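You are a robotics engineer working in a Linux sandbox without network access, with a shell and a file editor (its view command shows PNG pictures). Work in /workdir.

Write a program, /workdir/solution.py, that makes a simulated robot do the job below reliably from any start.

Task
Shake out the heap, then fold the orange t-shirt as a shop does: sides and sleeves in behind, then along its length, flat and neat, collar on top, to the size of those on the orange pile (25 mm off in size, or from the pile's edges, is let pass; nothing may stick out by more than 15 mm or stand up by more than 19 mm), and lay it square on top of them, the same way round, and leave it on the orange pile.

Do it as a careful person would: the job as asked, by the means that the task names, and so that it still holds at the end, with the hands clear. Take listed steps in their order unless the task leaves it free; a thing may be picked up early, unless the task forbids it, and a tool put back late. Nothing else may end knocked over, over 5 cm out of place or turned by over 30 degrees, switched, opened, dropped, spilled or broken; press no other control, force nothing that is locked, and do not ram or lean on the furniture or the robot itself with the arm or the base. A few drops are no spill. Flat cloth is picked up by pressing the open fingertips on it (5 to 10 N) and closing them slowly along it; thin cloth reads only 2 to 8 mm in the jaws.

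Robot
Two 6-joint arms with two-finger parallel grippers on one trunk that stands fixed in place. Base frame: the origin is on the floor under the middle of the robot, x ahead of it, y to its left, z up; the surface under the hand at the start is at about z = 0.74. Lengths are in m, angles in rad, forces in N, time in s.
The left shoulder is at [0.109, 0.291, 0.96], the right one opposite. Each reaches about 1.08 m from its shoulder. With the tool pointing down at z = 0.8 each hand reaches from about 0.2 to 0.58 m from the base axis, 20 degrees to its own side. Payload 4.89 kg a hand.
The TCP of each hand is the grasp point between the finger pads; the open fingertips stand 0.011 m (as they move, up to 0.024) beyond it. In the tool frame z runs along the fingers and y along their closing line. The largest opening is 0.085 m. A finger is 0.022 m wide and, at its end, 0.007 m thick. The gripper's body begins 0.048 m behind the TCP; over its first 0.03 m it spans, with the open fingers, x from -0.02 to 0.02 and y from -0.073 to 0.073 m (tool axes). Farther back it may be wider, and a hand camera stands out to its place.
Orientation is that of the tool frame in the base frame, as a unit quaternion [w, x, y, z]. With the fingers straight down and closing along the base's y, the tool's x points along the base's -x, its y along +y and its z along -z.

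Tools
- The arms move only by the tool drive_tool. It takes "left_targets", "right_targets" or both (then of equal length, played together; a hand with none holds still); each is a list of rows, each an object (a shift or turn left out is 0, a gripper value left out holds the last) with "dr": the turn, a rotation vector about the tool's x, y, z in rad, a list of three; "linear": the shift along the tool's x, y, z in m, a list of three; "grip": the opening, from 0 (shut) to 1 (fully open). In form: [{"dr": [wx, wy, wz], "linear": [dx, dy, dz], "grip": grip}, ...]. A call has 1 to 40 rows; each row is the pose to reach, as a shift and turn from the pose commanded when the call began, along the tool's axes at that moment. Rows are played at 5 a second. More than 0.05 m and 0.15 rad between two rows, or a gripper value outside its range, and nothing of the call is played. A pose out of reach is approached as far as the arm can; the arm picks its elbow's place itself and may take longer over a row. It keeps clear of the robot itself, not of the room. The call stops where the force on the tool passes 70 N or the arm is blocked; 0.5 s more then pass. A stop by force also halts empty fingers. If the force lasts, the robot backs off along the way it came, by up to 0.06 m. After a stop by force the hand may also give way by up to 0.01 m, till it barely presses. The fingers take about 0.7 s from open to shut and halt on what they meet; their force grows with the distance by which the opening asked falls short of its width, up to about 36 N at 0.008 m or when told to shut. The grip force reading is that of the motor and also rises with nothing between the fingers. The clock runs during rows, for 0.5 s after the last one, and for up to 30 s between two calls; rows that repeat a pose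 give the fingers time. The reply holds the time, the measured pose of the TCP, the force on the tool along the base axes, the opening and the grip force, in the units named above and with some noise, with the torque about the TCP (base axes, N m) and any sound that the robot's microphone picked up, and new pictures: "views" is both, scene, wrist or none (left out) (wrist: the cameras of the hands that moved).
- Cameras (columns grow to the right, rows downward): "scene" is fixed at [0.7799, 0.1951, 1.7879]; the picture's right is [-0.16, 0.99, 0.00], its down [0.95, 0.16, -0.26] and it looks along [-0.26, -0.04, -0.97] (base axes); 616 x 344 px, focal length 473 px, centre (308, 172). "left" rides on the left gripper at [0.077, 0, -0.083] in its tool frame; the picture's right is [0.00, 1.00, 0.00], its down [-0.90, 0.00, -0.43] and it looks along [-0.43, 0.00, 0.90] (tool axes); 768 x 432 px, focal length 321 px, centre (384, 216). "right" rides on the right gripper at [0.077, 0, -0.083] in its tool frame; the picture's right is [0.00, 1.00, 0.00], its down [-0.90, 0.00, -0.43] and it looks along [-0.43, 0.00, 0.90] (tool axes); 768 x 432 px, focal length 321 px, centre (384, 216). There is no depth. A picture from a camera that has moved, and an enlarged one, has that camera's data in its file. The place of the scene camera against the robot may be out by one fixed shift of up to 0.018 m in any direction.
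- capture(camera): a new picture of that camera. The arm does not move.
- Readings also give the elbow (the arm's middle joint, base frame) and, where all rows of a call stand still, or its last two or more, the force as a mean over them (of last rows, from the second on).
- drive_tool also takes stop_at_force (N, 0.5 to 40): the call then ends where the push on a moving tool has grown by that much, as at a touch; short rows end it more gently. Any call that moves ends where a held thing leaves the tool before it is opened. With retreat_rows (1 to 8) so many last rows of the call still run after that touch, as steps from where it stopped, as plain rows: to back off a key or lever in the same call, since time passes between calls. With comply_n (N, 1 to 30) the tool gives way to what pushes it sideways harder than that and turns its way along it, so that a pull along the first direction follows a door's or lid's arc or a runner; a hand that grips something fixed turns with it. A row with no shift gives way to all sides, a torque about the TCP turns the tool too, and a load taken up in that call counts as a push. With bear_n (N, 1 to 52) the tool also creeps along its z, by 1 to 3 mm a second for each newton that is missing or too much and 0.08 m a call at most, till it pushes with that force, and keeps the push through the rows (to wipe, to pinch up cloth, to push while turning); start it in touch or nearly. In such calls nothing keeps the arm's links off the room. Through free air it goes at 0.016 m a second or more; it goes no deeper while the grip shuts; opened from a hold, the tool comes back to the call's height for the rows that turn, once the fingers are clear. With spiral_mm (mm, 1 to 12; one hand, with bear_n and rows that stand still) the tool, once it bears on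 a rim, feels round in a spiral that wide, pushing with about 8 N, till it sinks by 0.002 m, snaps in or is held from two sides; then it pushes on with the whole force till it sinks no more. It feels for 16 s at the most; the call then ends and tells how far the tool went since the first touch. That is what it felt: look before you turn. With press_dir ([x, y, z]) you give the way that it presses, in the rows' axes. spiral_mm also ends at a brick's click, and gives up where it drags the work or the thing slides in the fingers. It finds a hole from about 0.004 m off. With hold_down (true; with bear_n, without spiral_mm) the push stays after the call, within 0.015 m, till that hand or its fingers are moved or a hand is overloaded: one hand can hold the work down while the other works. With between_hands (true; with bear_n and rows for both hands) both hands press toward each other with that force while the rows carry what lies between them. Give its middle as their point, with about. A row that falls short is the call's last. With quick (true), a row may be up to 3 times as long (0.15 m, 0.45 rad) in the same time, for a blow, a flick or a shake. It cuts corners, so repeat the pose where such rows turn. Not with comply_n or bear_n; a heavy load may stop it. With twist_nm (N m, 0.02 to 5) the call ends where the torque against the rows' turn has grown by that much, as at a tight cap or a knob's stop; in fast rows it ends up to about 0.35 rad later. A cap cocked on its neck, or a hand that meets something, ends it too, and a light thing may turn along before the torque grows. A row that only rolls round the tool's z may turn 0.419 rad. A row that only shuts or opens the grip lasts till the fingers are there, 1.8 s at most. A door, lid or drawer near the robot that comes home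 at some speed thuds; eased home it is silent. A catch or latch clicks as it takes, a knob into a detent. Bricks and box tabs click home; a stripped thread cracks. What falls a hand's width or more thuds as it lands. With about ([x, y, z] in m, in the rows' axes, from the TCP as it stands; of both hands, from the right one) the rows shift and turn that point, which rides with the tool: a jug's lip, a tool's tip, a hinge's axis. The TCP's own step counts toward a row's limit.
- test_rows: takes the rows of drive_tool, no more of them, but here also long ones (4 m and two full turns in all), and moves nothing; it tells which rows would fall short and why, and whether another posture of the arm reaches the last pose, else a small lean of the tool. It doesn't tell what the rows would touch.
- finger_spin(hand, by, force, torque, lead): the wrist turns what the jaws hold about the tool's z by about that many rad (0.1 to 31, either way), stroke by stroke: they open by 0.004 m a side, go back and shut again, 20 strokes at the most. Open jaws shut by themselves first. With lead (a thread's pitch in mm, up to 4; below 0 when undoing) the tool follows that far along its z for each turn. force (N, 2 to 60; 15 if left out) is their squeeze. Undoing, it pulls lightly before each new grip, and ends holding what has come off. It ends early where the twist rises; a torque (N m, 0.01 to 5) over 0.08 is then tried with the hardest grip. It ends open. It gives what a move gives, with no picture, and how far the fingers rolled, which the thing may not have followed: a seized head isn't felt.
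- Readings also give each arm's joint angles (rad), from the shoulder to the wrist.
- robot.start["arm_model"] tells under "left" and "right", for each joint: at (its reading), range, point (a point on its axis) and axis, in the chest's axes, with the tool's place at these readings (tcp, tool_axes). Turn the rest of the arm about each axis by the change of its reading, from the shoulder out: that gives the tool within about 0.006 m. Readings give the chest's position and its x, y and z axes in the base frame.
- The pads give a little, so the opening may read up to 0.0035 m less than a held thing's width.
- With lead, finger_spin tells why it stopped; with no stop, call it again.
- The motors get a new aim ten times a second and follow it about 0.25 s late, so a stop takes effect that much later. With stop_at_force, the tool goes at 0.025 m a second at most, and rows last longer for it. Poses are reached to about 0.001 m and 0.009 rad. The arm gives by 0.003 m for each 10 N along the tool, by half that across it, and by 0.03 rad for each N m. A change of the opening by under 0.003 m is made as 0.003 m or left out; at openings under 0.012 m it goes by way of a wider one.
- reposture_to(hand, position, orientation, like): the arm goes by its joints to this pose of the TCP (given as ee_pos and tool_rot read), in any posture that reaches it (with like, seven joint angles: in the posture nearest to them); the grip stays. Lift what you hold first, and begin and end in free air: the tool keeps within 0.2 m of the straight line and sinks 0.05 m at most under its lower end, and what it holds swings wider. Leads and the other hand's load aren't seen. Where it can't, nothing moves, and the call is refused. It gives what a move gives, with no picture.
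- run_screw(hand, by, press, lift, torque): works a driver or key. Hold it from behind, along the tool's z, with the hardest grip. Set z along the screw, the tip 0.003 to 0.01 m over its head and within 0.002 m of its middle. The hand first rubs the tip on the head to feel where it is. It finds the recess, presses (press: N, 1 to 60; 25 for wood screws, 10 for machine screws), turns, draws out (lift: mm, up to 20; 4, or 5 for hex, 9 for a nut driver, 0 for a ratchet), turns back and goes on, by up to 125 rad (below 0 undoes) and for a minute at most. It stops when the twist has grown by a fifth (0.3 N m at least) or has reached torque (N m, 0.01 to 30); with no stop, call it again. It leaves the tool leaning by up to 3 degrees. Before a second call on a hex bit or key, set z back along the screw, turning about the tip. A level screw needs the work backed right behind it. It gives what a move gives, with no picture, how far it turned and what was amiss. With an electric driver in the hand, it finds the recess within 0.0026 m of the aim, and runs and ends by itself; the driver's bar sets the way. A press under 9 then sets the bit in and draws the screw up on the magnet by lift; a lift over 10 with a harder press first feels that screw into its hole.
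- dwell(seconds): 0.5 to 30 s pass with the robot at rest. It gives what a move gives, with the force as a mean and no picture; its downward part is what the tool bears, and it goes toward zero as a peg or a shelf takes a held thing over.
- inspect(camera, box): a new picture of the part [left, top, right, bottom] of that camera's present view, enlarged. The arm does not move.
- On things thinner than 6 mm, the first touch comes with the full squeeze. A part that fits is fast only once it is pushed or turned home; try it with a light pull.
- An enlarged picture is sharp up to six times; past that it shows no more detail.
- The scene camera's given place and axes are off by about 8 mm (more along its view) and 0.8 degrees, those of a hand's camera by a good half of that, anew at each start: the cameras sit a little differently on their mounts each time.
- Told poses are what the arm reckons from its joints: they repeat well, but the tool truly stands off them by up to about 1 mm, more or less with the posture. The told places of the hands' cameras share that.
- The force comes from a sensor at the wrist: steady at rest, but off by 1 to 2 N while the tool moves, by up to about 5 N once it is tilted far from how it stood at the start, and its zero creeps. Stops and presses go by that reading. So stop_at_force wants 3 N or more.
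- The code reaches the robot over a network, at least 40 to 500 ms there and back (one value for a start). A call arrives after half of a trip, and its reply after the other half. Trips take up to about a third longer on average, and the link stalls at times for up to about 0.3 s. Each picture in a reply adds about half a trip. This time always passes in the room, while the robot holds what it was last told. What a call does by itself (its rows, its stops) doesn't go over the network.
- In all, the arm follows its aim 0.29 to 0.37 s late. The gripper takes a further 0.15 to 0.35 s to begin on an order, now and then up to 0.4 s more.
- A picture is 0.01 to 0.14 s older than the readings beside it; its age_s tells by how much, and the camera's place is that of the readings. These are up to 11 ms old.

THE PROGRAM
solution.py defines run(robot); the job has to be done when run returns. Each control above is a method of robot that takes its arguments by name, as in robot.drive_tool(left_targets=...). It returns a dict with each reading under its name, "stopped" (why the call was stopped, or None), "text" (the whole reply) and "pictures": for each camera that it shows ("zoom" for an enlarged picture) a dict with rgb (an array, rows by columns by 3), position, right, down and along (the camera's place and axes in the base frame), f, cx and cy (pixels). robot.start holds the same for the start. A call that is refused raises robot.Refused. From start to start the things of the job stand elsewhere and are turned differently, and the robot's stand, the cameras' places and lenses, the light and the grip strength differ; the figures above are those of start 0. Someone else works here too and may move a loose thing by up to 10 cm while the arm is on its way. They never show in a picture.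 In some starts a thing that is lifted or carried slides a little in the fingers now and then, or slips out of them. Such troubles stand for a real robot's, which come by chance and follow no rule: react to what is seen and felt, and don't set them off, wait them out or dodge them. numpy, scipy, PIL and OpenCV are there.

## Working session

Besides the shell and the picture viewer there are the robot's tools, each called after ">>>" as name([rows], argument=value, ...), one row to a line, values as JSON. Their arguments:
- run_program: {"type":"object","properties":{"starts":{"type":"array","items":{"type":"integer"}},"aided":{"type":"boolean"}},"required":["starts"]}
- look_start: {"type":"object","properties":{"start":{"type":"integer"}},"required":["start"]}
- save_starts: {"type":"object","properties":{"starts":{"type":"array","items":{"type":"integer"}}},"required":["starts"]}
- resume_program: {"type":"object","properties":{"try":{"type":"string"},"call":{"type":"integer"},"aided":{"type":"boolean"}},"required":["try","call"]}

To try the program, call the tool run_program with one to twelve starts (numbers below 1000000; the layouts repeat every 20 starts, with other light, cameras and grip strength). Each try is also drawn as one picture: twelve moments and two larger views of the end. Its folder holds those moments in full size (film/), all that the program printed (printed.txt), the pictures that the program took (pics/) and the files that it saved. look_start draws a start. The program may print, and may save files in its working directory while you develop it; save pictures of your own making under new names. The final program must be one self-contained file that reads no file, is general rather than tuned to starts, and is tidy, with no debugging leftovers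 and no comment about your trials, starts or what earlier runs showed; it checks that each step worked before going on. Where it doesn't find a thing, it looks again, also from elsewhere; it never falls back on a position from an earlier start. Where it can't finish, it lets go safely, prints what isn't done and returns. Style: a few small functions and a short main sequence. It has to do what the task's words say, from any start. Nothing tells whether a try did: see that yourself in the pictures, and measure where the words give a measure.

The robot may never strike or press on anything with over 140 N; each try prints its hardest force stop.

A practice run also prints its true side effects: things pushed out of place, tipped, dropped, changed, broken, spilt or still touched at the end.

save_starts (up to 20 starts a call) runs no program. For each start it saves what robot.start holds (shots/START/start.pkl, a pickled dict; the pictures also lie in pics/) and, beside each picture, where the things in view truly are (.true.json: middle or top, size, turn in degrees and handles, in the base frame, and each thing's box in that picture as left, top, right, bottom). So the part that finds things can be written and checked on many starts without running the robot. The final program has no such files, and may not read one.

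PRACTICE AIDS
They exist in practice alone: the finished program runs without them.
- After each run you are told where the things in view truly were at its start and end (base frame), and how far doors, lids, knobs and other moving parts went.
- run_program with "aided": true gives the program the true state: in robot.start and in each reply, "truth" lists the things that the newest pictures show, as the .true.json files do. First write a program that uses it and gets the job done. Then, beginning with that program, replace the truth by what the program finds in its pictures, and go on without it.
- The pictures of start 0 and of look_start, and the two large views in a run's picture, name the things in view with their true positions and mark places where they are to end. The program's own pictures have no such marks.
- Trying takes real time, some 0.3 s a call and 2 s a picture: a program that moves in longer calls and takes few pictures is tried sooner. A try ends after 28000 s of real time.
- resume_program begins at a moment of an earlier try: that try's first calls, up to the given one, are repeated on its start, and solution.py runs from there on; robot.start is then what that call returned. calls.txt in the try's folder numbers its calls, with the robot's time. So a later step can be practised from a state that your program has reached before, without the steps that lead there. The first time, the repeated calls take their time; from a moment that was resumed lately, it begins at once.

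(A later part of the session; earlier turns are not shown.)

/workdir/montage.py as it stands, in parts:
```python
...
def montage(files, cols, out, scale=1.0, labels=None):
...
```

View /workdir/v/a.png

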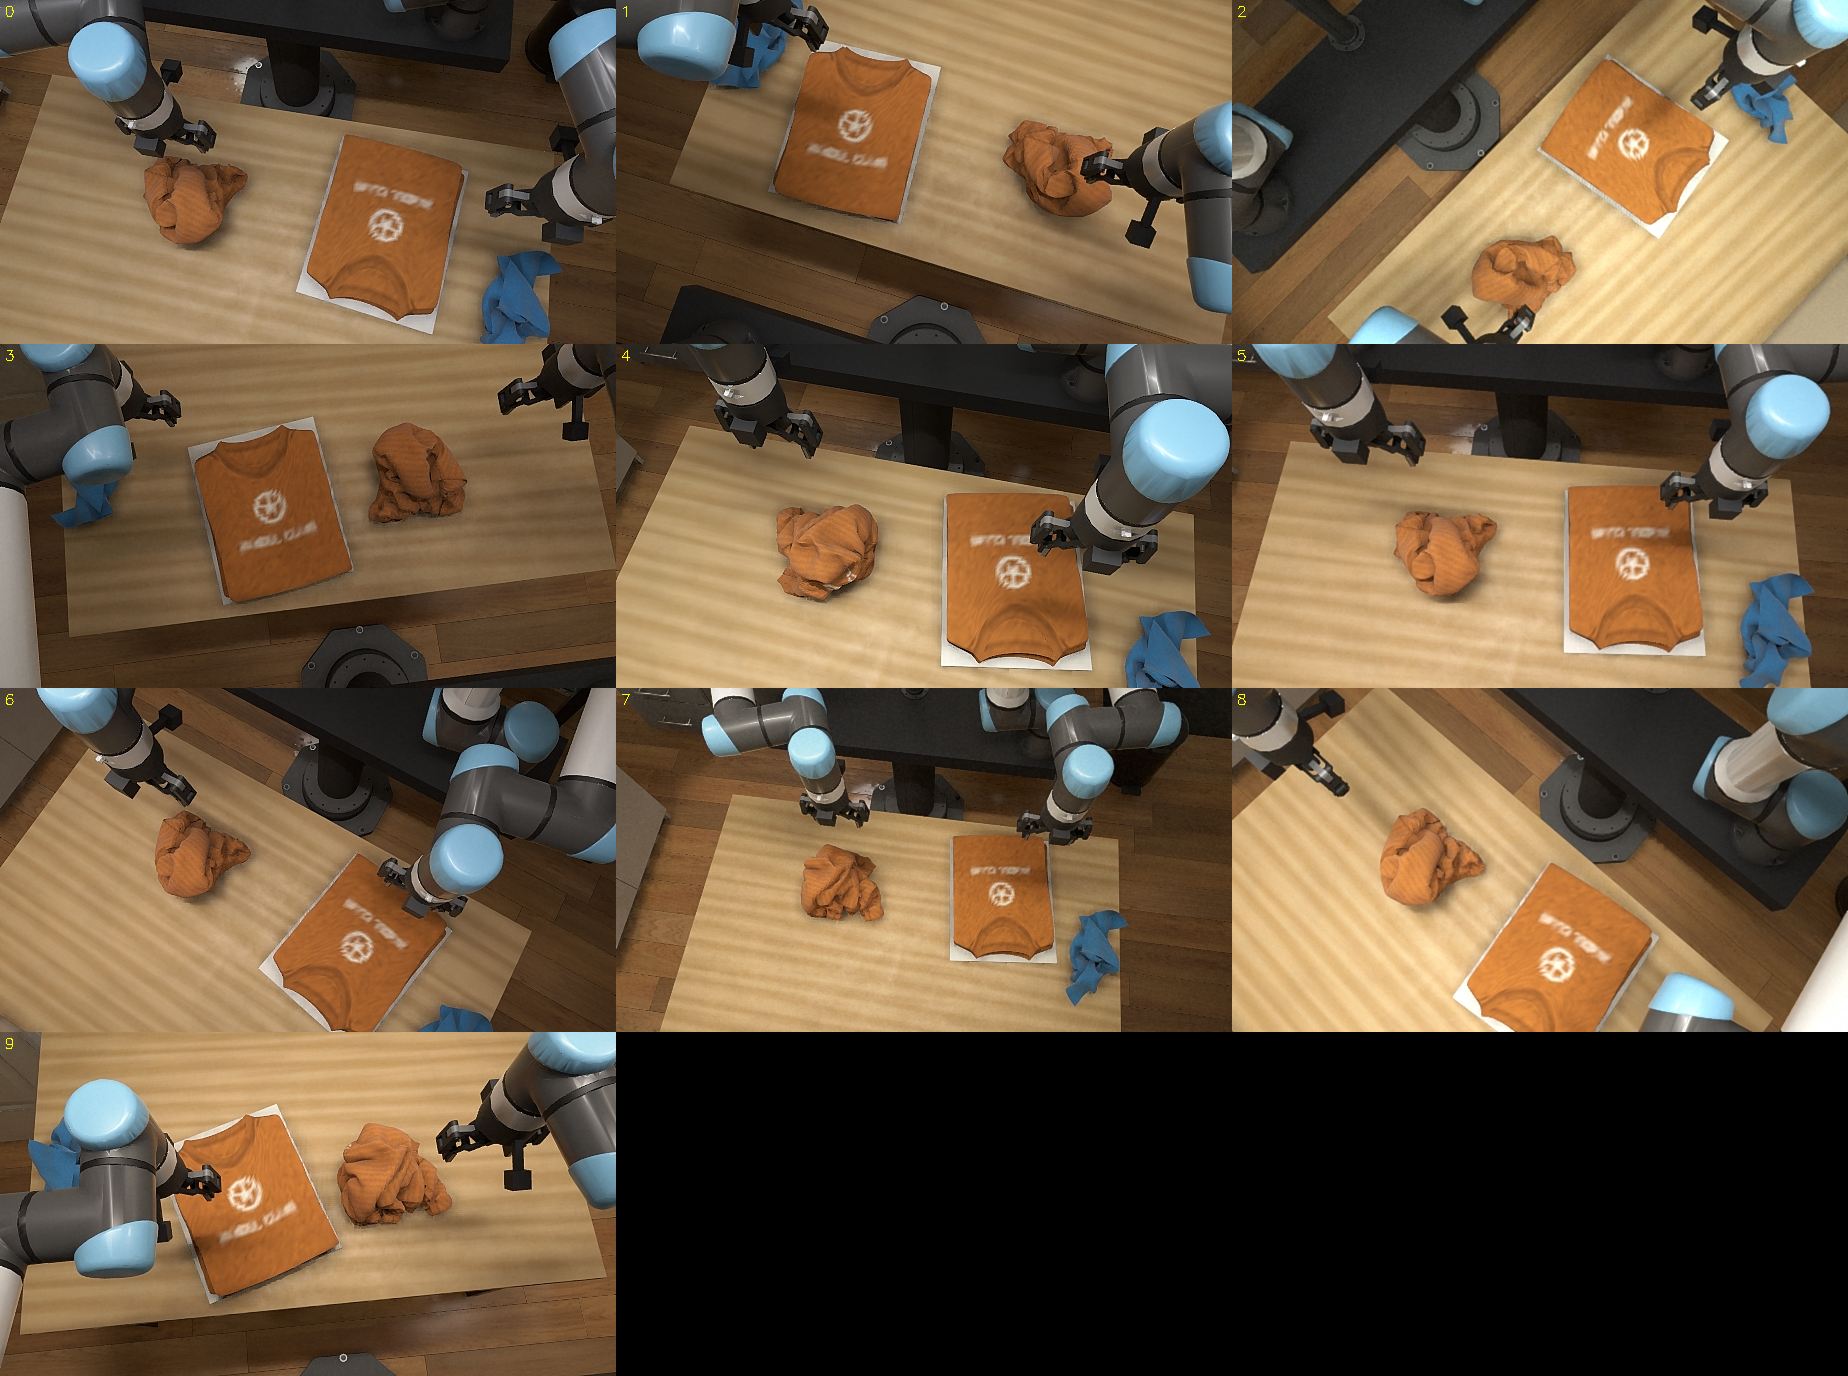

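View /workdir/v/b.png

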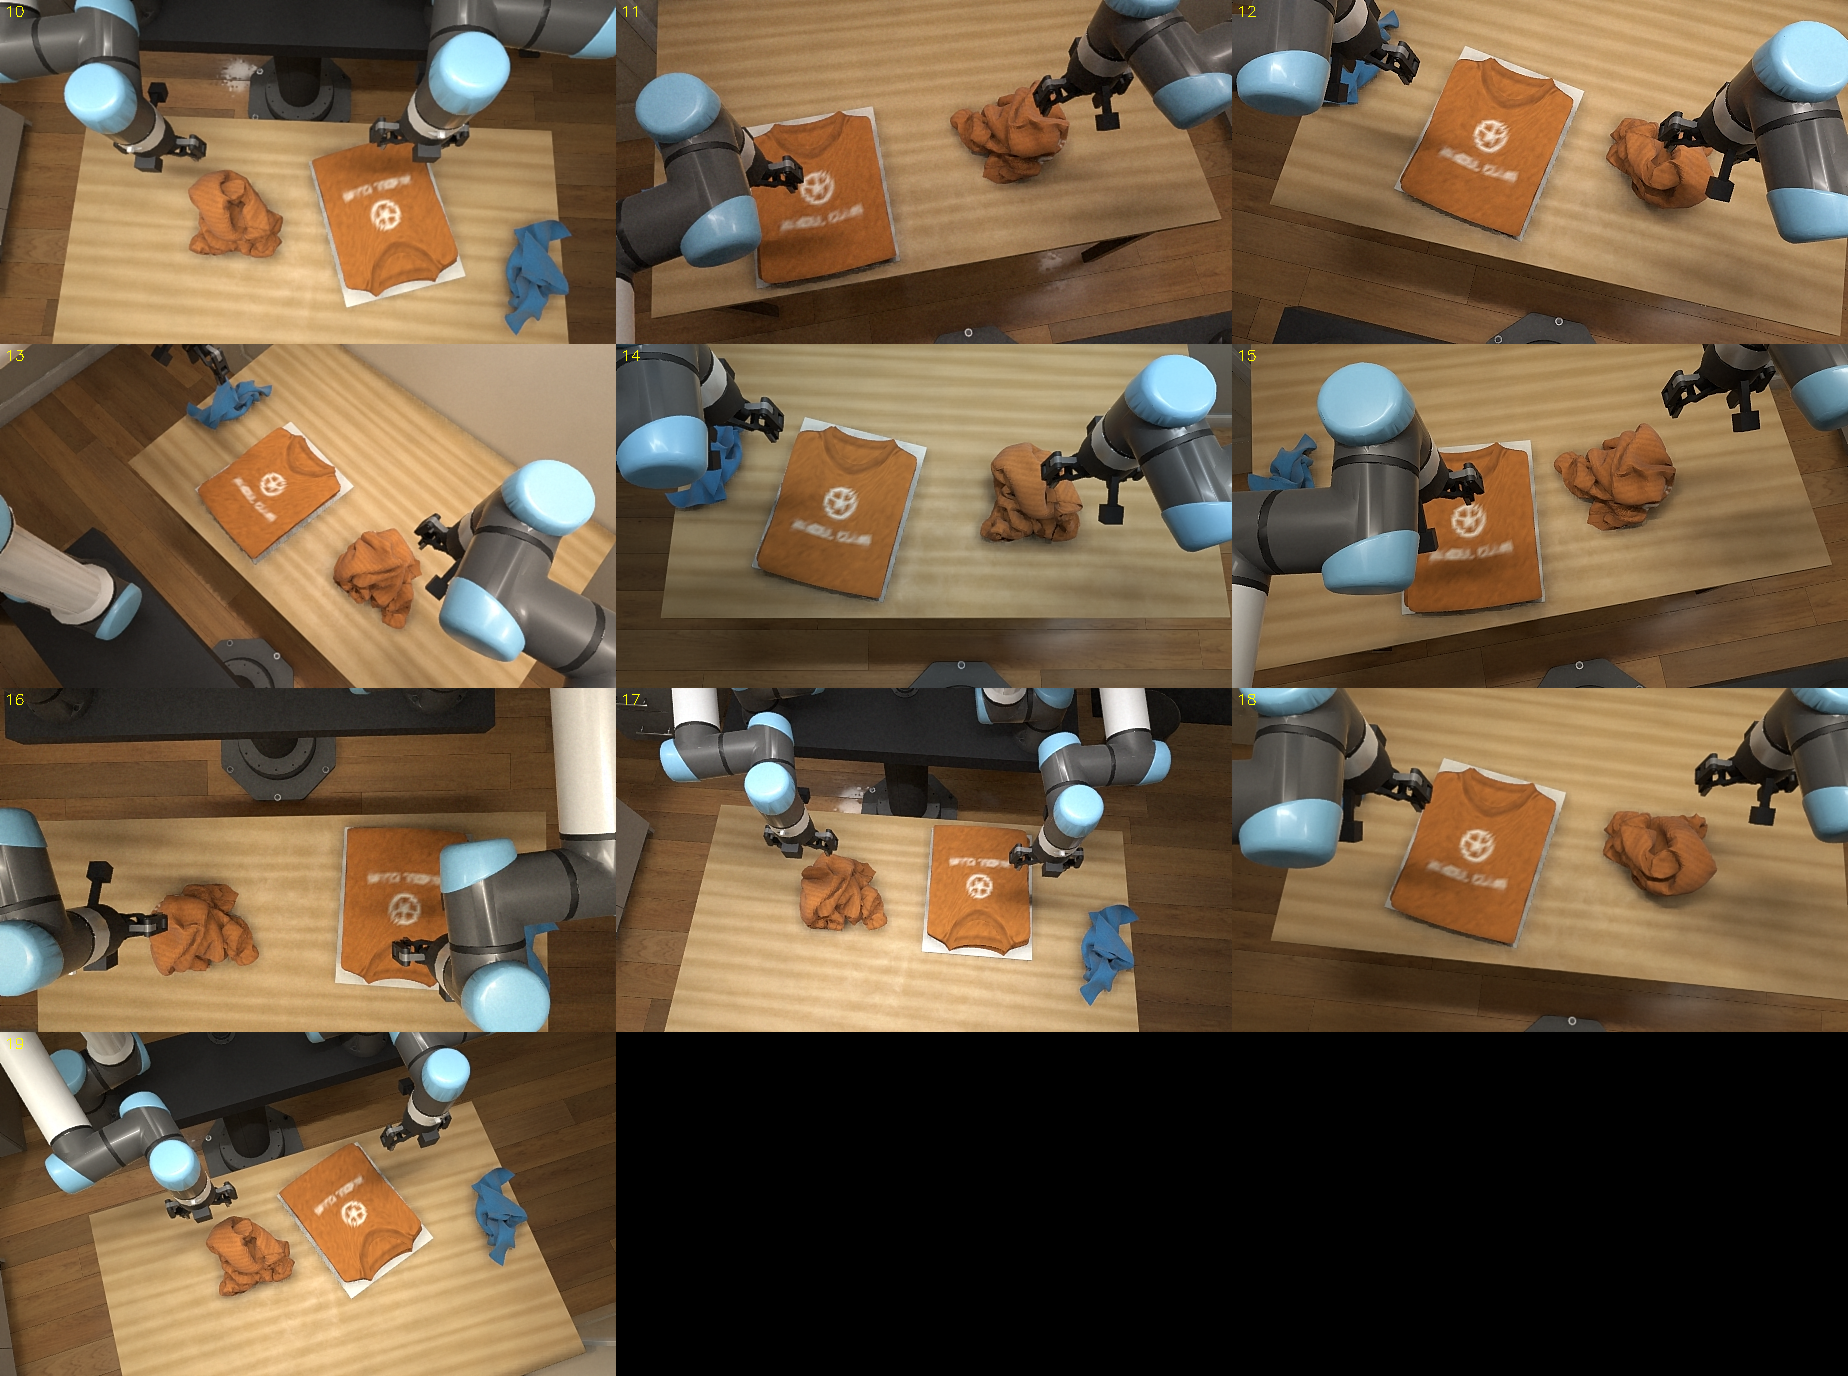

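```bash
cd /workdir; cat > geo.py <<'E'
import numpy as np, cv2, pickle, json
def project(pic,P):
    d=np.asarray(P,float)-np.asarray(pic['position'])
    z=d@np.asarray(pic['along'])
    return np.stack([pic['cx']+pic['f']*(d@np.asarray(pic['right']))/z, pic['cy']+pic['f']*(d@np.asarray(pic['down']))/z],-1)
def topdown(pic,z=0.74,res=0.002,x0=0.25,x1=1.3,y0=-0.8,y1=0.8,grid=True):
    xs=np.arange(x1,x0,-res); ys=np.arange(y1,y0,-res)
    X,Y=np.meshgrid(xs,ys,indexing='ij')
    uv=project(pic,np.stack([X,Y,np.full_like(X,z)],-1)).astype(np.float32)
    im=cv2.remap(np.ascontiguousarray(pic['rgb'][...,::-1]),uv[...,0]-.5,uv[...,1]-.5,cv2.INTER_LINEAR)
    if grid:
        for x in np.arange(np.ceil(x0*10)/10,x1,0.1):
            r=int(round((x1-x)/res)); im[r:r+1,::4]=(255,255,255); cv2.putText(im,'%.1f'%x,(0,r),0,.35,(0,255,255),1)
        for y in np.arange(np.ceil(y0*10)/10,y1,0.1):
            c=int(round((y1-y)/res)); im[::4,c:c+1]=(255,255,255); cv2.putText(im,'%.1f'%y,(c,10),0,.35,(0,255,255),1)
    return im
def loadpic(path):
    d=json.load(open(path[:-4]+'.json')); d={k:np.array(v) if isinstance(v,list) else v for k,v in d.items()}
    d['rgb']=cv2.imread(path)[...,::-1]; return d
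E
python3 -c "
from geo import *; from montage import *
ims=[topdown(pickle.load(open(f'shots/{i}/start.pkl','rb'))['pictures']['scene']) for i in (7,13,19,1)]
montage(ims,2,'v/a.png',labels=[7,13,19,1])
for i in range(20):
    p=pickle.load(open(f'shots/{i}/start.pkl','rb'))['pictures']
    print(i,p['scene']['f'],p['scene']['rgb'].shape,p['left']['f'],p['right']['f'],p['left']['rgb'].shape)
"; cat shots/4/pics/000_scene.true.json; which gcc g++ cc clang; python3 -m pip list 2>/dev/null
```

```text
0 472.6 (344, 616, 3) 320.8 320.8 (432, 768, 3)
1 472.6 (344, 616, 3) 320.8 320.8 (432, 768, 3)
2 427.9 (344, 616, 3) 320.8 320.8 (432, 768, 3)
3 472.6 (344, 616, 3) 320.8 320.8 (432, 768, 3)
4 471.2 (344, 616, 3) 320.8 320.8 (432, 768, 3)
5 460.7 (344, 616, 3) 320.8 320.8 (432, 768, 3)
6 442.2 (344, 616, 3) 320.8 320.8 (432, 768, 3)
7 472.6 (344, 616, 3) 320.8 320.8 (432, 768, 3)
8 472.6 (344, 616, 3) 320.8 320.8 (432, 768, 3)
9 472.6 (344, 616, 3) 320.8 320.8 (432, 768, 3)
10 429.8 (344, 616, 3) 320.8 320.8 (432, 768, 3)
11 472.6 (344, 616, 3) 320.8 320.8 (432, 768, 3)
12 472.6 (344, 616, 3) 320.8 320.8 (432, 768, 3)
13 360.3 (344, 616, 3) 320.8 320.8 (432, 768, 3)
14 472.6 (344, 616, 3) 320.8 320.8 (432, 768, 3)
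15 472.6 (344, 616, 3) 320.8 320.8 (432, 768, 3)
16 455.9 (344, 616, 3) 320.8 320.8 (432, 768, 3)
17 472.6 (344, 616, 3) 320.8 320.8 (432, 768, 3)
18 472.6 (344, 616, 3) 320.8 320.8 (432, 768, 3)
19 472.6 (344, 616, 3) 320.8 320.8 (432, 768, 3)
{"time_s": 0.0, "things": [{"name": "orange pile", "top": [0.579, 0.306, 0.79], "size": [0.32, 0.4], "yaw": -80.0}, {"name": "orange t-shirt", "centre": [0.6, -0.087, 0.784], "corners": [[0.51, -0.016, 0.743], [0.534, -0.232, 0.747], [0.708, -0.159, 0.75], [0.663, -0.012, 0.802]], "top_z": 0.884, "own_corners": [[0.506, -0.095, 0.743], [0.61, -0.069, 0.742], [0.519, -0.212, 0.752], [0.531, -0.028, 0.741]], "lies_open": 0.12, "neck": [0.709, -0.119, 0.744], "box": [160, 160, 262, 256]}, {"name": "folded orange t-shirt", "centre": [0.573, 0.301, 0.775], "size": [0.286, 0.372, 0.02], "yaw": -79.0, "tilt": 0, "foot_top_z": [0.766, 0.785], "box": [330, 149, 473, 317]}, {"name": "folded orange t-shirt", "centre": [0.586, 0.315, 0.755], "size": [0.286, 0.372, 0.02], "yaw": -81.0, "tilt": 0, "foot_top_z": [0.742, 0.768], "box": [331, 161, 470, 323]}, {"name": "shirt board", "centre": [0.579, 0.306, 0.743], "size": [0.3, 0.37, 0.006], "yaw": -80.0, "tilt": 0, "foot_top_z": [0.74, 0.746], "box": [325, 154, 476, 327]}, {"name": "polishing cloth", "centre": [0.715, 0.607, 0.759], "corners": [[0.61, 0.571, 0.751], [0.829, 0.543, 0.744], [0.86, 0.567, 0.741], [0.621, 0.708, 0.758]], "top_z": 0.801, "own_corners": [[0.86, 0.567, 0.741], [0.738, 0.556, 0.741], [0.621, 0.708, 0.758], [0.713, 0.57, 0.782]], "lies_open": 0.23, "box": [509, 267, 594, 344]}]}which: no gcc in (/usr/local/sbin:/usr/local/bin:/usr/sbin:/usr/bin:/sbin:/bin)
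which: no g++ in (/usr/local/sbin:/usr/local/bin:/usr/sbin:/usr/bin:/sbin:/bin)
which: no cc in (/usr/local/sbin:/usr/local/bin:/usr/sbin:/usr/bin:/sbin:/bin)
which: no clang in (/usr/local/sbin:/usr/local/bin:/usr/sbin:/usr/bin:/sbin:/bin)
```

View /workdir/v/a.png

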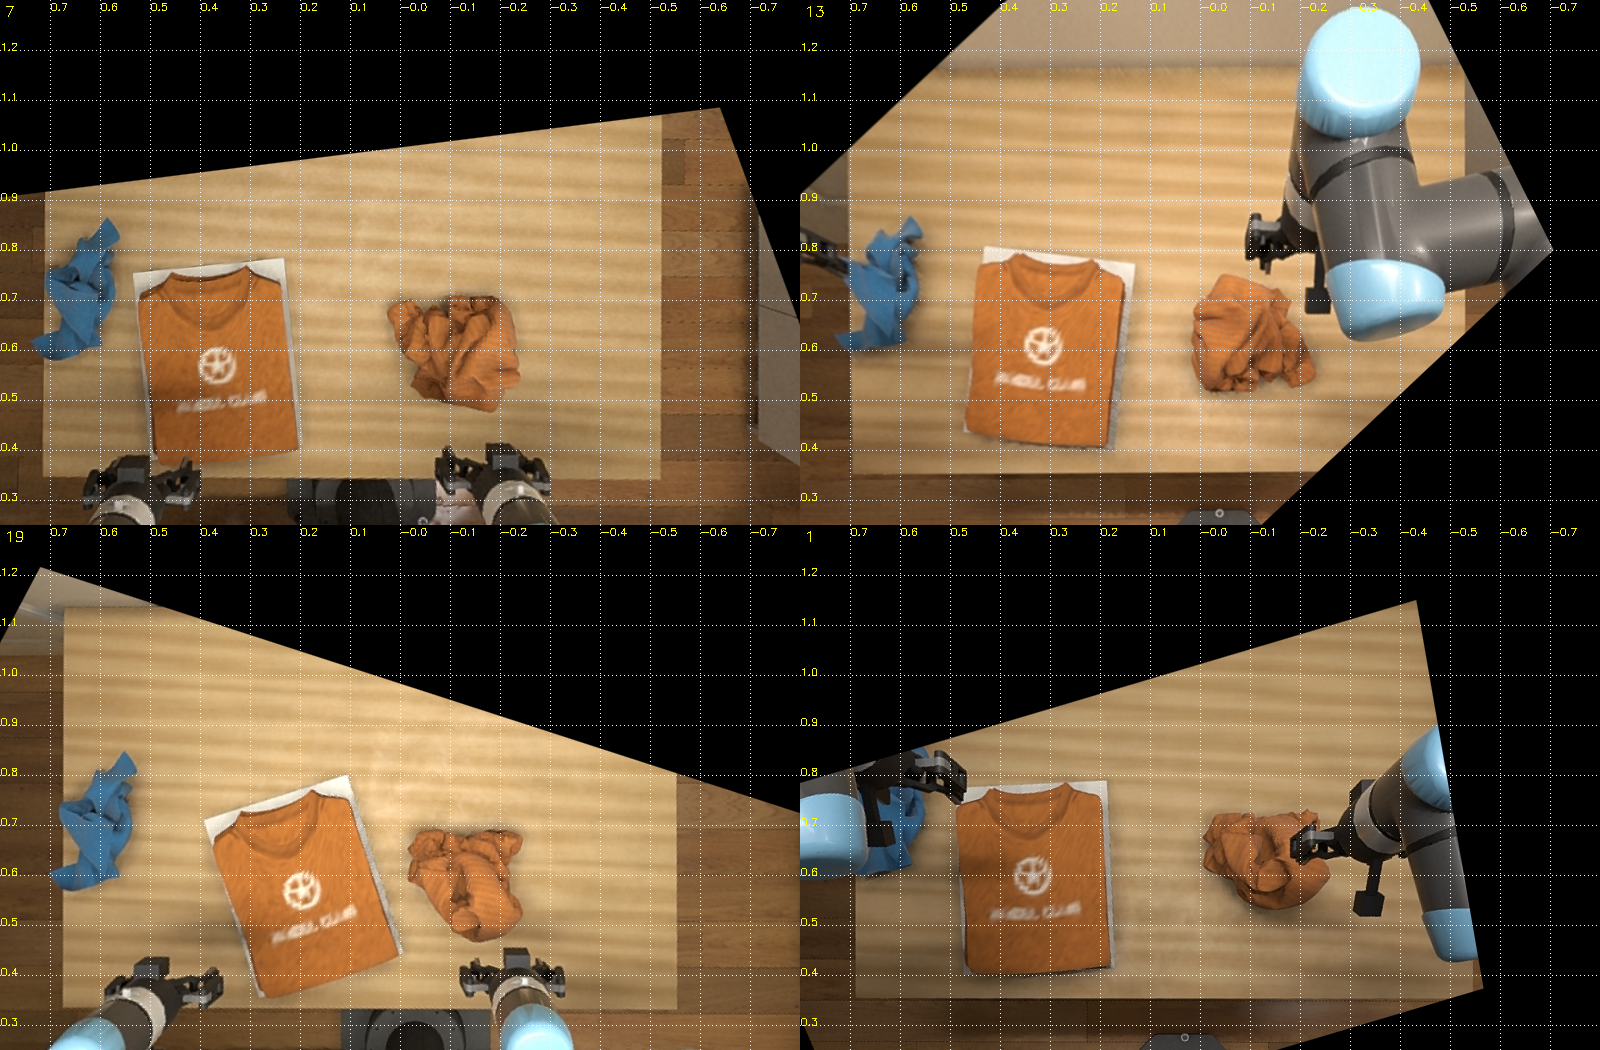

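```bash
cd /workdir; cat > lib0.py <<'E'
import time, pickle
import numpy as np, cv2
from scipy.spatial.transform import Rotation as Rot, Slerp

TABLE = 0.74
HANDS = ("left", "right")

def unit(v):
    v = np.asarray(v, float); return v / np.linalg.norm(v)

def frame(z, y):
    z = unit(z); y = np.asarray(y, float); y = unit(y - z * (y @ z))
    return np.column_stack([np.cross(y, z), y, z])

def down(yaw=0.0):
    return frame([0, 0, -1], [-np.sin(yaw), np.cos(yaw), 0])

class Rig:
    def __init__(self, robot):
        self.robot = robot; self.last = robot.start; self.t0 = time.time()
    def pos(self, h): return np.array(self.last[h + "_ee_pos"], float)
    def rot(self, h):
        w, x, y, z = self.last[h + "_tool_rot"]; return Rot.from_quat([x, y, z, w]).as_matrix()
    def gap(self, h): return self.last[h + "_finger_gap"]
    def log(self, s=""):
        l = self.last
        print("[%.0fs real, t=%.1f] %s stopped=%s" % (time.time() - self.t0, l["t"], s, l["stopped"]))
        for h in HANDS:
            print("    ", h, l[h + "_ee_pos"], "F", l[h + "_ft_force"], "gap", l[h + "_finger_gap"], l[h + "_finger_force"], "q", l[h + "_joint angles"])
        for t in (l.get("truth") or {}).get("things", []) if isinstance(l.get("truth"), dict) else (l.get("truth") or []):
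            if t["name"] == "orange t-shirt": print("     ", t)
    def play(self, paths, views="none", **kw):
        """paths: hand -> list of (pos, rot, grip or None), one a row."""
        n = max(len(p) for p in paths.values())
        for i in range(0, n, 40):
            args = {}
            for h, path in paths.items():
                path = list(path) + [path[-1]] * (n - len(path))
                p0, R0 = self.pos(h), self.rot(h)
                rows = []
                for p, R, g in path[i:i + 40]:
                    row = {"linear": [float(a) for a in R0.T @ (p - p0)], "dr": [float(a) for a in Rot.from_matrix(R0.T @ R).as_rotvec()]}
                    if g is not None: row["grip"] = float(g)
                    rows.append(row)
                args[h + "_targets"] = rows
            self.last = self.robot.drive_tool(views=views if i + 40 >= n else "none", **args, **kw)
            if self.last["stopped"]: break
        return self.last
    def move(self, step=0.045, turn=0.13, hold=0, **kw):
        """left / right: a list of (pos, rot, grip) way points."""
        ways = {h: kw.pop(h) for h in HANDS if h in kw}
        ways = {h: w if isinstance(w, list) else [w] for h, w in ways.items()}
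        cur = {h: (self.pos(h), self.rot(h)) for h in ways}
        paths = {h: [] for h in ways}
        for k in range(max(len(w) for w in ways.values())):
            goal = {}
            n = 1
            for h, w in ways.items():
                p, R, g = (tuple(w[min(k, len(w) - 1)]) + (None, None))[:3]
                p = cur[h][0] if p is None else np.asarray(p, float); R = cur[h][1] if R is None else R
                rv = Rot.from_matrix(cur[h][1].T @ R).as_rotvec()
                goal[h] = p, R, g, rv
                n = max(n, int(np.ceil(np.linalg.norm(p - cur[h][0]) / step)), int(np.ceil(np.linalg.norm(rv) / turn)))
            for h, (p, R, g, rv) in goal.items():
                for i in range(1, n + 1):
                    paths[h].append((cur[h][0] + (p - cur[h][0]) * i / n, cur[h][1] @ Rot.from_rotvec(rv * i / n).as_matrix(), g))
                cur[h] = p, R
        for h in paths: paths[h] += [paths[h][-1]] * hold
        return self.play(paths, **kw)
    def grip(self, views="none", **g):
        return self.play({h: [(self.pos(h), self.rot(h), v)] for h, v in g.items()}, views=views)
    def snap(self, cam):
        self.last2 = self.robot.capture(camera=cam)
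        for t in (self.last2.get("truth") or {}).get("things", []) if isinstance(self.last2.get("truth"), dict) else (self.last2.get("truth") or []):
            if t["name"] == "orange t-shirt": print("     ", t)
        return self.last2["pictures"][cam]
E
cat > e1.py <<'E'
def run(robot):
    g = Rig(robot)
    g.log("start")
    g.move(right=([0.6,-0.11,0.95], down(), 1.0), left=([0.5,0.55,1.15], down(), 1.0), views="wrist"); g.log("above")
    g.move(right=([0.6,-0.11,0.80], None), stop_at_force=8); g.log("down")
    g.grip(right=0.0); g.log("shut")
    print(g.last["text"])
    g.move(right=([0.55,-0.15,1.35], None), views="scene"); g.log("up")
    g.move(right=([0.55,-0.15,1.65], frame([1,0.5,0],[-0.5,1,0])), left=([0.55,0.45,1.2], frame([0,-1,-0.4],[1,0,0])), views="both"); g.log("up2")
    print(g.last["text"])
E
cat lib0.py e1.py > solution.py
```

```text
(no output)
```

>>> run_program(starts=[0], aided=true)

```text
start 0: the program ran to its end; ended at 19 s after 5 calls; force stops 0; side effects: ts shirt is still touched; picture: runs/002_start0/film.png
truly, at the start (base frame, m): orange pile top [0.593, 0.326, 0.79], turned -97.0 degrees; orange t-shirt middle [0.6, -0.112, 0.794], its own corners (two of the hem, then the upper outer ends) [[0.518, -0.073, 0.742], [0.543, -0.09, 0.742], [0.512, -0.16, 0.766], [0.523, -0.153, 0.741]], the middle of its top edge [0.63, -0.121, 0.827], 10% lying open; folded orange t-shirt middle [0.586, 0.323, 0.775], turned -96.0 degrees; folded orange t-shirt middle [0.602, 0.32, 0.755], turned -98.0 degrees; polishing cloth middle [0.715, 0.607, 0.759], its own corners [[0.86, 0.567, 0.741], [0.738, 0.556, 0.741], [0.621, 0.708, 0.758], [0.714, 0.569, 0.782]], 23% lying open; shirt board middle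 [0.593, 0.326, 0.743], turned -97.0 degrees
truly, at the end (base frame, m): orange pile top [0.593, 0.326, 0.79], turned -97.0 degrees; orange t-shirt middle [0.602, -0.127, 1.544], its own corners (two of the hem, then the upper outer ends) [[0.535, -0.143, 1.281], [0.639, -0.169, 1.267], [0.632, -0.186, 1.512], [0.615, -0.167, 1.533]], the middle of its top edge [0.563, -0.149, 1.68], 8% lying open; folded orange t-shirt middle [0.586, 0.323, 0.775], turned -96.0 degrees
0.07, -0.27, 5.79]
right_ft_torque: [-0.1, 0.12, -0.06]
right_finger_gap: 0.0128
right_finger_force: 32.7
right_joint angles: [0.305, 0.567, 0.0, 1.782, 2.353, 1.576, 0.311]
right_elbow: [0.276, -0.3451, 1.318]
right joints allow a turn about the tool's z of: [2.618, -3.316]
chest position: [-0.0001, -0.0, 0.96]
chest axes: [[1.0, 0.0, 0.0001], [0.0, 1.0, 0.0], [-0.0001, 0.0, 1.0]]
[232s real, t=14.9] up stopped=None
     left [0.5, 0.5499, 1.1496] F [0.8, 0.8, -1.2] gap 0.0853 0.1 q [-0.583, -0.124, 0.0, 1.67, 1.545, 1.571, -0.583]
     right [0.5529, -0.152, 1.3475] F [0.2, -0.3, -1.5] gap 0.012 30.1 q [0.258, 0.29, 0.0, 0.679, 0.97, 1.573, 0.262]
      {'name': 'orange t-shirt', 'centre': [0.554, -0.154, 1.197], 'corners': [[0.464, -0.108, 0.962], [0.495, -0.212, 1.231], [0.649, -0.167, 1.308], [0.623, -0.065, 1.239]], 'top_z': 1.386, 'own_corners': [[0.471, -0.099, 0.961], [0.51, -0.205, 0.895], [0.489, -0.197, 1.181], [0.472, -0.174, 1.235]], 'lies_open': 0.07, 'neck': [0.581, -0.157, 1.338]}
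[301s real, t=19.0] up2 stopped=None
     left [0.5499, 0.4501, 1.2007] F [-1.8, -0.1, -1.5] gap 0.0853 0.0 q [-0.724, 0.22, 0.0, 1.349, 0.539, 0.803, -2.749]
     right [0.5505, -0.1514, 1.6515] F [1.6, 1.0, -0.7] gap 0.0111 27.3 q [0.091, -0.152, 0.0, 1.271, 2.686, 1.194, 0.002]
      {'name': 'orange t-shirt', 'centre': [0.603, -0.126, 1.544], 'corners': [[0.516, -0.159, 1.679], [0.62, -0.213, 1.567], [0.706, -0.115, 1.261], [0.56, -0.037, 1.574]], 'top_z': 1.721, 'own_corners': [[0.541, -0.137, 1.28], [0.646, -0.165, 1.267], [0.634, -0.184, 1.511], [0.616, -0.165, 1.533]], 'lies_open': 0.08, 'neck': [0.562, -0.15, 1.68]}
t: 19.0
left_ee_pos: [0.5499, 0.4501, 1.2007]
left_tool_rot: [0.397, 0.587, 0.584, -0.396]
left_ft_force: [-1.8, -0.1, -1.5]
left_ft_torque: [-0.25, -0.2, 0.23]
left_finger_gap: 0.0853
left_finger_force: 0.0
left_joint angles: [-0.724, 0.22, 0.0, 1.349, 0.539, 0.803, -2.749]
left_elbow: [0.1339, 0.4759, 1.3749]
right_ee_pos: [0.5505, -0.1514, 1.6515]
right_tool_rot: [0.687, -0.164, 0.688, 0.164]
right_ft_force: [1.6, 1.0, -0.7]
right_ft_torque: [-0.18, -0.03, -0.21]
right_finger_gap: 0.0111
right_finger_force: 27.3
right_joint angles: [0.091, -0.152, 0.0, 1.271, 2.686, 1.194, 0.002]
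right_elbow: [-0.0051, -0.419, 1.38]
left joints allow a turn about the tool's z of: [0.175, -5.76]
right joints allow a turn about the tool's z of: [2.967, -2.967]
chest position: [-0.0, -0.0, 0.96]
chest axes: [[1.0, 0.0, 0.0], [0.0, 1.0, 0.0], [0.0, 0.0, 1.0]]
```

```bash
cd /workdir; ls -R runs | head -50; cat runs/002_start0/calls.txt | cut -c1-200; grep real runs/002_start0/printed.txt; python3 -c "
import pkgutil; print(sorted(m.name for m in pkgutil.iter_modules() if 'site-packages' in str(m.module_finder) or 'dist-packages' in str(m.module_finder)))"; python3 -V; lscpu | head -20
```

```text
runs:
002_start0

runs/002_start0:
calls.txt
film
film.png
pics
printed.txt
solution.py

runs/002_start0/film:
00_0s.png
01_0s.png
02_8s.png
03_8s.png
04_8s.png
05_15s.png
06_15s.png
07_19s.png
08_19s.png
09_19s.png
10_19s.png
11_19s.png

runs/002_start0/pics:
000_left.json
000_left.png
000_right.json
000_right.png
000_scene.json
000_scene.png
001_left.json
001_left.png
001_right.json
001_right.png
005_scene.json
005_scene.png
006_left.json
006_left.png
006_right.json
006_right.png
006_scene.json
006_scene.png
1 1.4 s drive_tool
2 8.4 s drive_tool
3 11.5 s drive_tool
4 14.9 s drive_tool
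5 19.0 s drive_tool
[0s real, t=0.0] start stopped=None
[3s real, t=1.4] above stopped=None
[95s real, t=8.4] down stopped=None
[169s real, t=11.5] shut stopped=None
[232s real, t=14.9] up stopped=None
[301s real, t=19.0] up2 stopped=None
['OpenGL', 'PIL', 'absl', 'etils', 'fsspec', 'glfw', 'importlib_resources', 'mujoco', 'numpy', 'scipy', 'typing_extensions', 'zipp']
Python 3.13.15bash: lscpu: command not found
```

View /workdir/runs/002_start0/film.png

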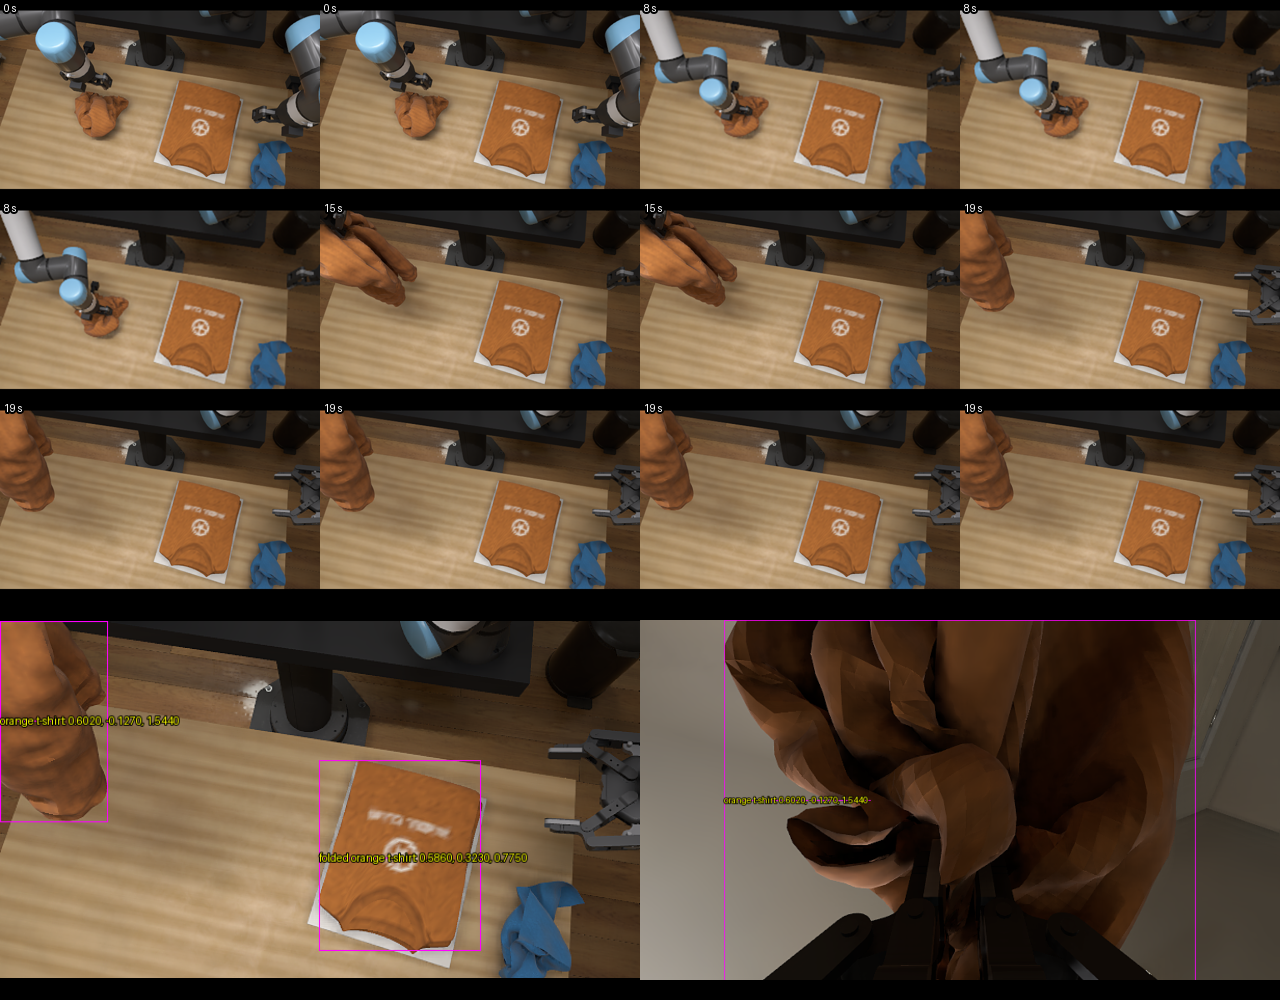

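View /workdir/v/a.png

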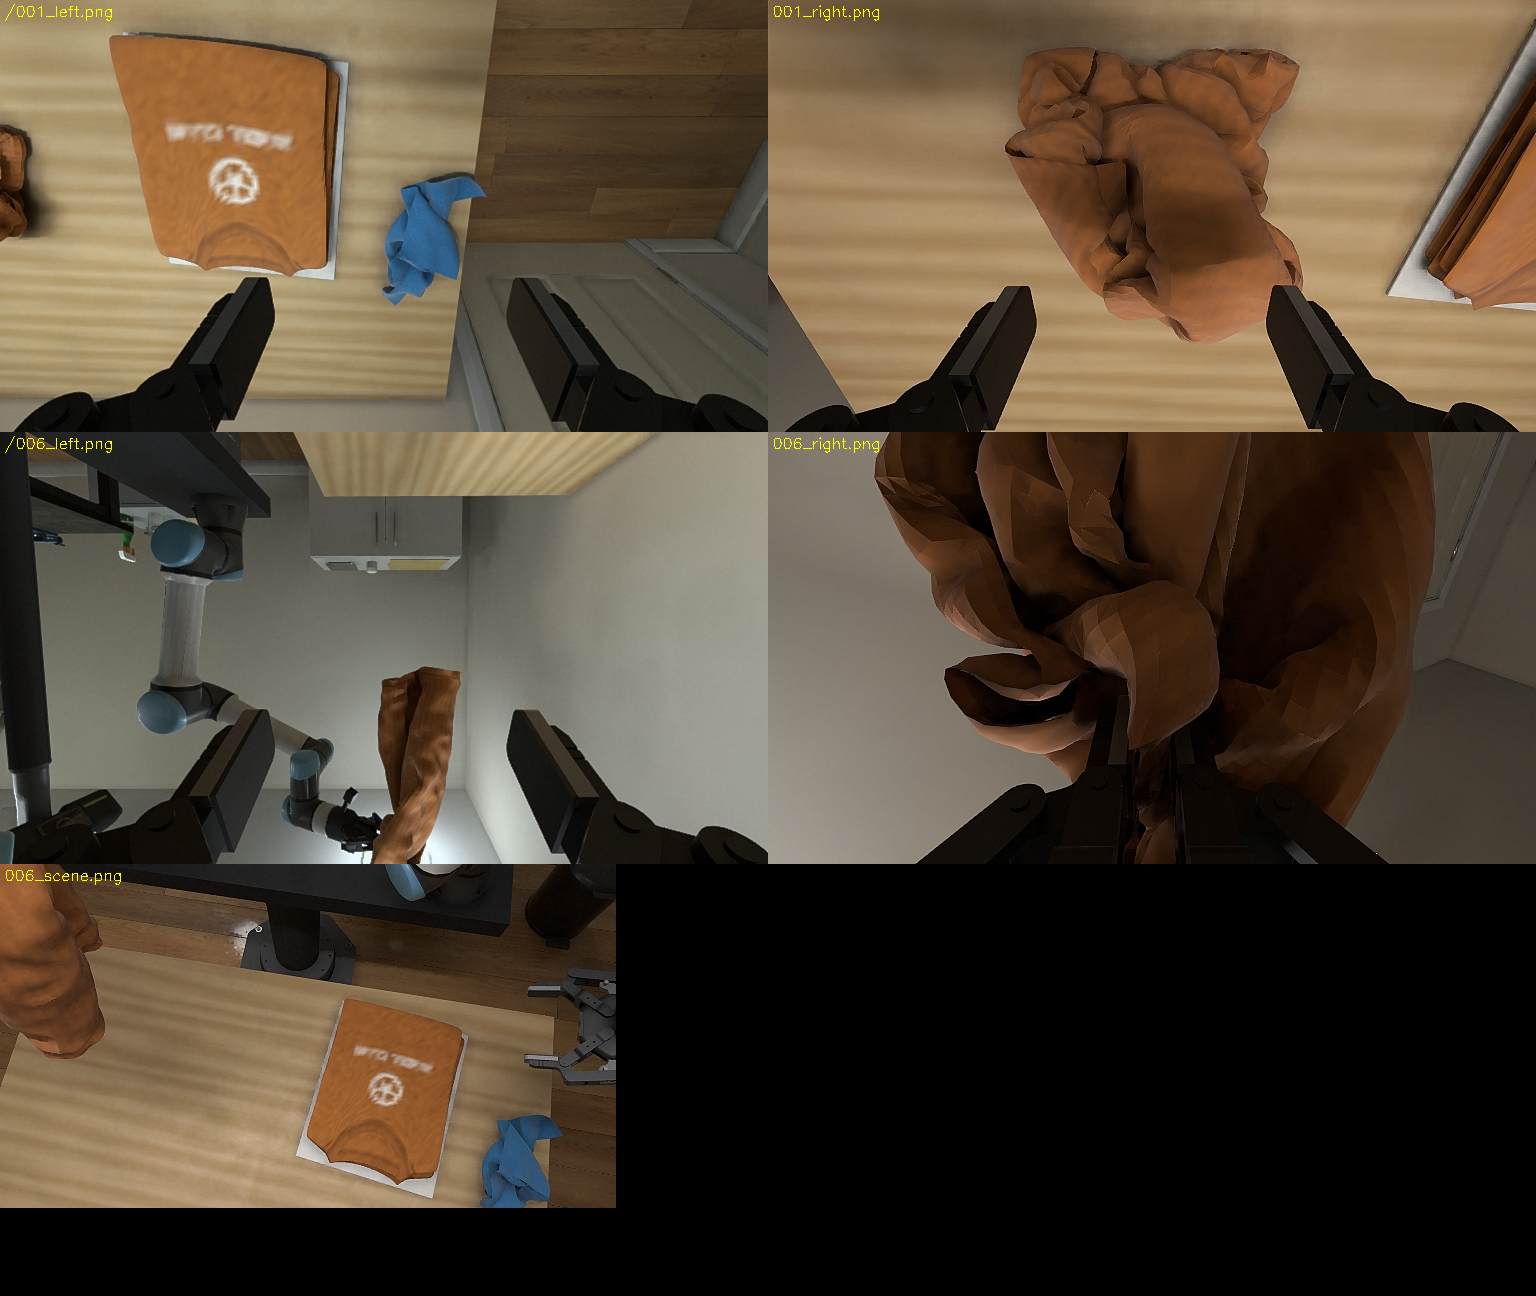

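```bash
cd /workdir; cat > kin.py <<'E'
import numpy as np, pickle
from scipy.spatial.transform import Rotation as Rot
from lib0 import frame, down, unit
S=pickle.load(open('/workdir/shots/0/start.pkl','rb'))
J=[0,1,3,4,5,6]
def rod(a,t):
    K=np.array([[0,-a[2],a[1]],[a[2],0,-a[0]],[-a[1],a[0],0]]); return np.eye(3)+np.sin(t)*K+(1-np.cos(t))*K@K
class Kin:
    def __init__(s,h):
        m=S['arm_model'][h]; c=np.array([0,0,.96])
        s.at=np.array(m['at'])[J]; s.rng=np.array(m['range'])[J]; s.pt=np.array(m['point'])[J]+c; s.ax=np.array([unit(a) for a in np.array(m['axis'])[J]])
        s.tcp=np.array(m['tcp'])+c; s.R=np.array(m['tool_axes']).T
    def fk(s,q):
        R=np.eye(3); t=np.zeros(3); P=[];A=[]
        for i in range(6):
            P.append(R@s.pt[i]+t); A.append(R@s.ax[i]); r=rod(s.ax[i],q[i]-s.at[i])
            t=R@(s.pt[i]-r@s.pt[i])+t; R=R@r
        return R@s.tcp+t,R@s.R,np.array(P),np.array(A)
    def ik(s,p,R,q,n=40):
        q=np.array(q,float)
        for _ in range(n):
            p0,R0,P,A=s.fk(q); e=np.r_[p-p0,0.3*Rot.from_matrix(R@R0.T).as_rotvec()]
            if np.linalg.norm(e)<2e-4: break
            Jm=np.vstack([np.cross(A,p0-P).T,0.3*A.T]); d=Jm.T@np.linalg.solve(Jm@Jm.T+1e-4*np.eye(6),e)
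            q=np.clip(q+d*min(1,0.3/np.abs(d).max()),s.rng[:,0],s.rng[:,1])
        return q,np.linalg.norm(e)
    def path(s,ways,q=None,verbose=True):
        q=s.at if q is None else q
        p0,R0,_,_=s.fk(q); ok=True
        for p,R in ways:
            p=np.array(p,float); rv=Rot.from_matrix(R0.T@R).as_rotvec(); n=int(max(np.linalg.norm(p-p0)/.045,np.linalg.norm(rv)/.13))+1; worst=0; dq=0
            for i in range(1,n+1):
                q1,e=s.ik(p0+(p-p0)*i/n,R0@Rot.from_rotvec(rv*i/n).as_matrix(),q); worst=max(worst,e); dq=max(dq,np.abs(q1-q).max()); q=q1
            if verbose: print(np.round(p,2),'rows',n,'err %.3f dq %.2f'%(worst,dq),'q',np.round(q,2),'wrist',np.round(s.fk(q)[2][3:],2).tolist())
            ok&=worst<2e-3; p0,R0=p,R
        return q,ok
K={h:Kin(h) for h in ('left','right')}
E
python3 - <<'E'
from kin import *
for h,sy in (('left',.42),('right',-.42)):
    for tilt in (0,20,45):
        out=[]
        for y in np.arange(-.5,.51,.1):
            best=None;q=K[h].at
            for x in np.arange(.35,1.2,.02):
                d=unit([x-.06,y-sy,0]); t=np.radians(tilt)
                R=frame(d*np.sin(t)+[0,0,-np.cos(t)],np.cross([0,0,1],d))
                q1,e=K[h].ik(np.array([x,y,.76]),R,q,100)
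                if e<1e-3: best=x;q=q1
            out.append('%.1f:%s'%(y,'%.2f'%best if best else '-'))
        print(h,tilt,' '.join(out))
# height
for x,y in ((.55,-.2),(.55,0),(.45,-.2),(.7,-.2)):
  for el in (-90,-60,-45,-30,0,20):
    d=unit([x-.06,y+.42,0]); t=np.radians(el); R=frame(d*np.cos(t)+[0,0,np.sin(t)],np.cross([0,0,1],d)); q=K['right'].at;best=None
    for z in np.arange(1,2.1,.02):
        q1,e=K['right'].ik(np.array([x,y,z]),R,q,100)
        if e<1e-3: best=z;q=q1
    print(x,y,el,round(best,2),end=' | ')
  print()
E
```

```text
left 0 -0.5:- -0.4:0.47 -0.3:0.63 -0.2:0.73 -0.1:0.81 -0.0:0.87 0.1:0.91 0.2:0.95 0.3:0.97 0.4:0.97 0.5:0.97
left 20 -0.5:0.45 -0.4:0.63 -0.3:0.75 -0.2:0.83 -0.1:0.91 -0.0:0.97 0.1:1.01 0.2:1.03 0.3:1.05 0.4:1.05 0.5:1.05
left 45 -0.5:0.59 -0.4:0.73 -0.3:0.83 -0.2:0.91 -0.1:0.97 -0.0:1.03 0.1:1.07 0.2:1.09 0.3:1.11 0.4:1.11 0.5:1.11
right 0 -0.5:0.97 -0.4:0.97 -0.3:0.97 -0.2:0.95 -0.1:0.91 -0.0:0.87 0.1:0.81 0.2:0.73 0.3:0.63 0.4:0.47 0.5:-
right 20 -0.5:1.05 -0.4:1.05 -0.3:1.05 -0.2:1.03 -0.1:1.01 -0.0:0.97 0.1:0.91 0.2:0.83 0.3:0.75 0.4:0.63 0.5:0.45
right 45 -0.5:1.11 -0.4:1.11 -0.3:1.11 -0.2:1.09 -0.1:1.07 -0.0:1.03 0.1:0.97 0.2:0.91 0.3:0.83 0.4:0.73 0.5:0.59
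0.55 -0.2 -90 1.4 | 0.55 -0.2 -60 1.54 | 0.55 -0.2 -45 1.62 | 0.55 -0.2 -30 1.7 | 0.55 -0.2 0 1.82 | 0.55 -0.2 20 1.88 | 
0.55 0 -90 1.32 | 0.55 0 -60 1.5 | 0.55 0 -45 1.56 | 0.55 0 -30 1.64 | 0.55 0 0 1.78 | 0.55 0 20 1.82 | 
0.45 -0.2 -90 1.46 | 0.45 -0.2 -60 1.58 | 0.45 -0.2 -45 1.64 | 0.45 -0.2 -30 1.72 | 0.45 -0.2 0 1.86 | 0.45 -0.2 20 1.92 | 
0.7 -0.2 -90 1.3 | 0.7 -0.2 -60 1.46 | 0.7 -0.2 -45 1.56 | 0.7 -0.2 -30 1.62 | 0.7 -0.2 0 1.76 | 0.7 -0.2 20 1.8 | 
```

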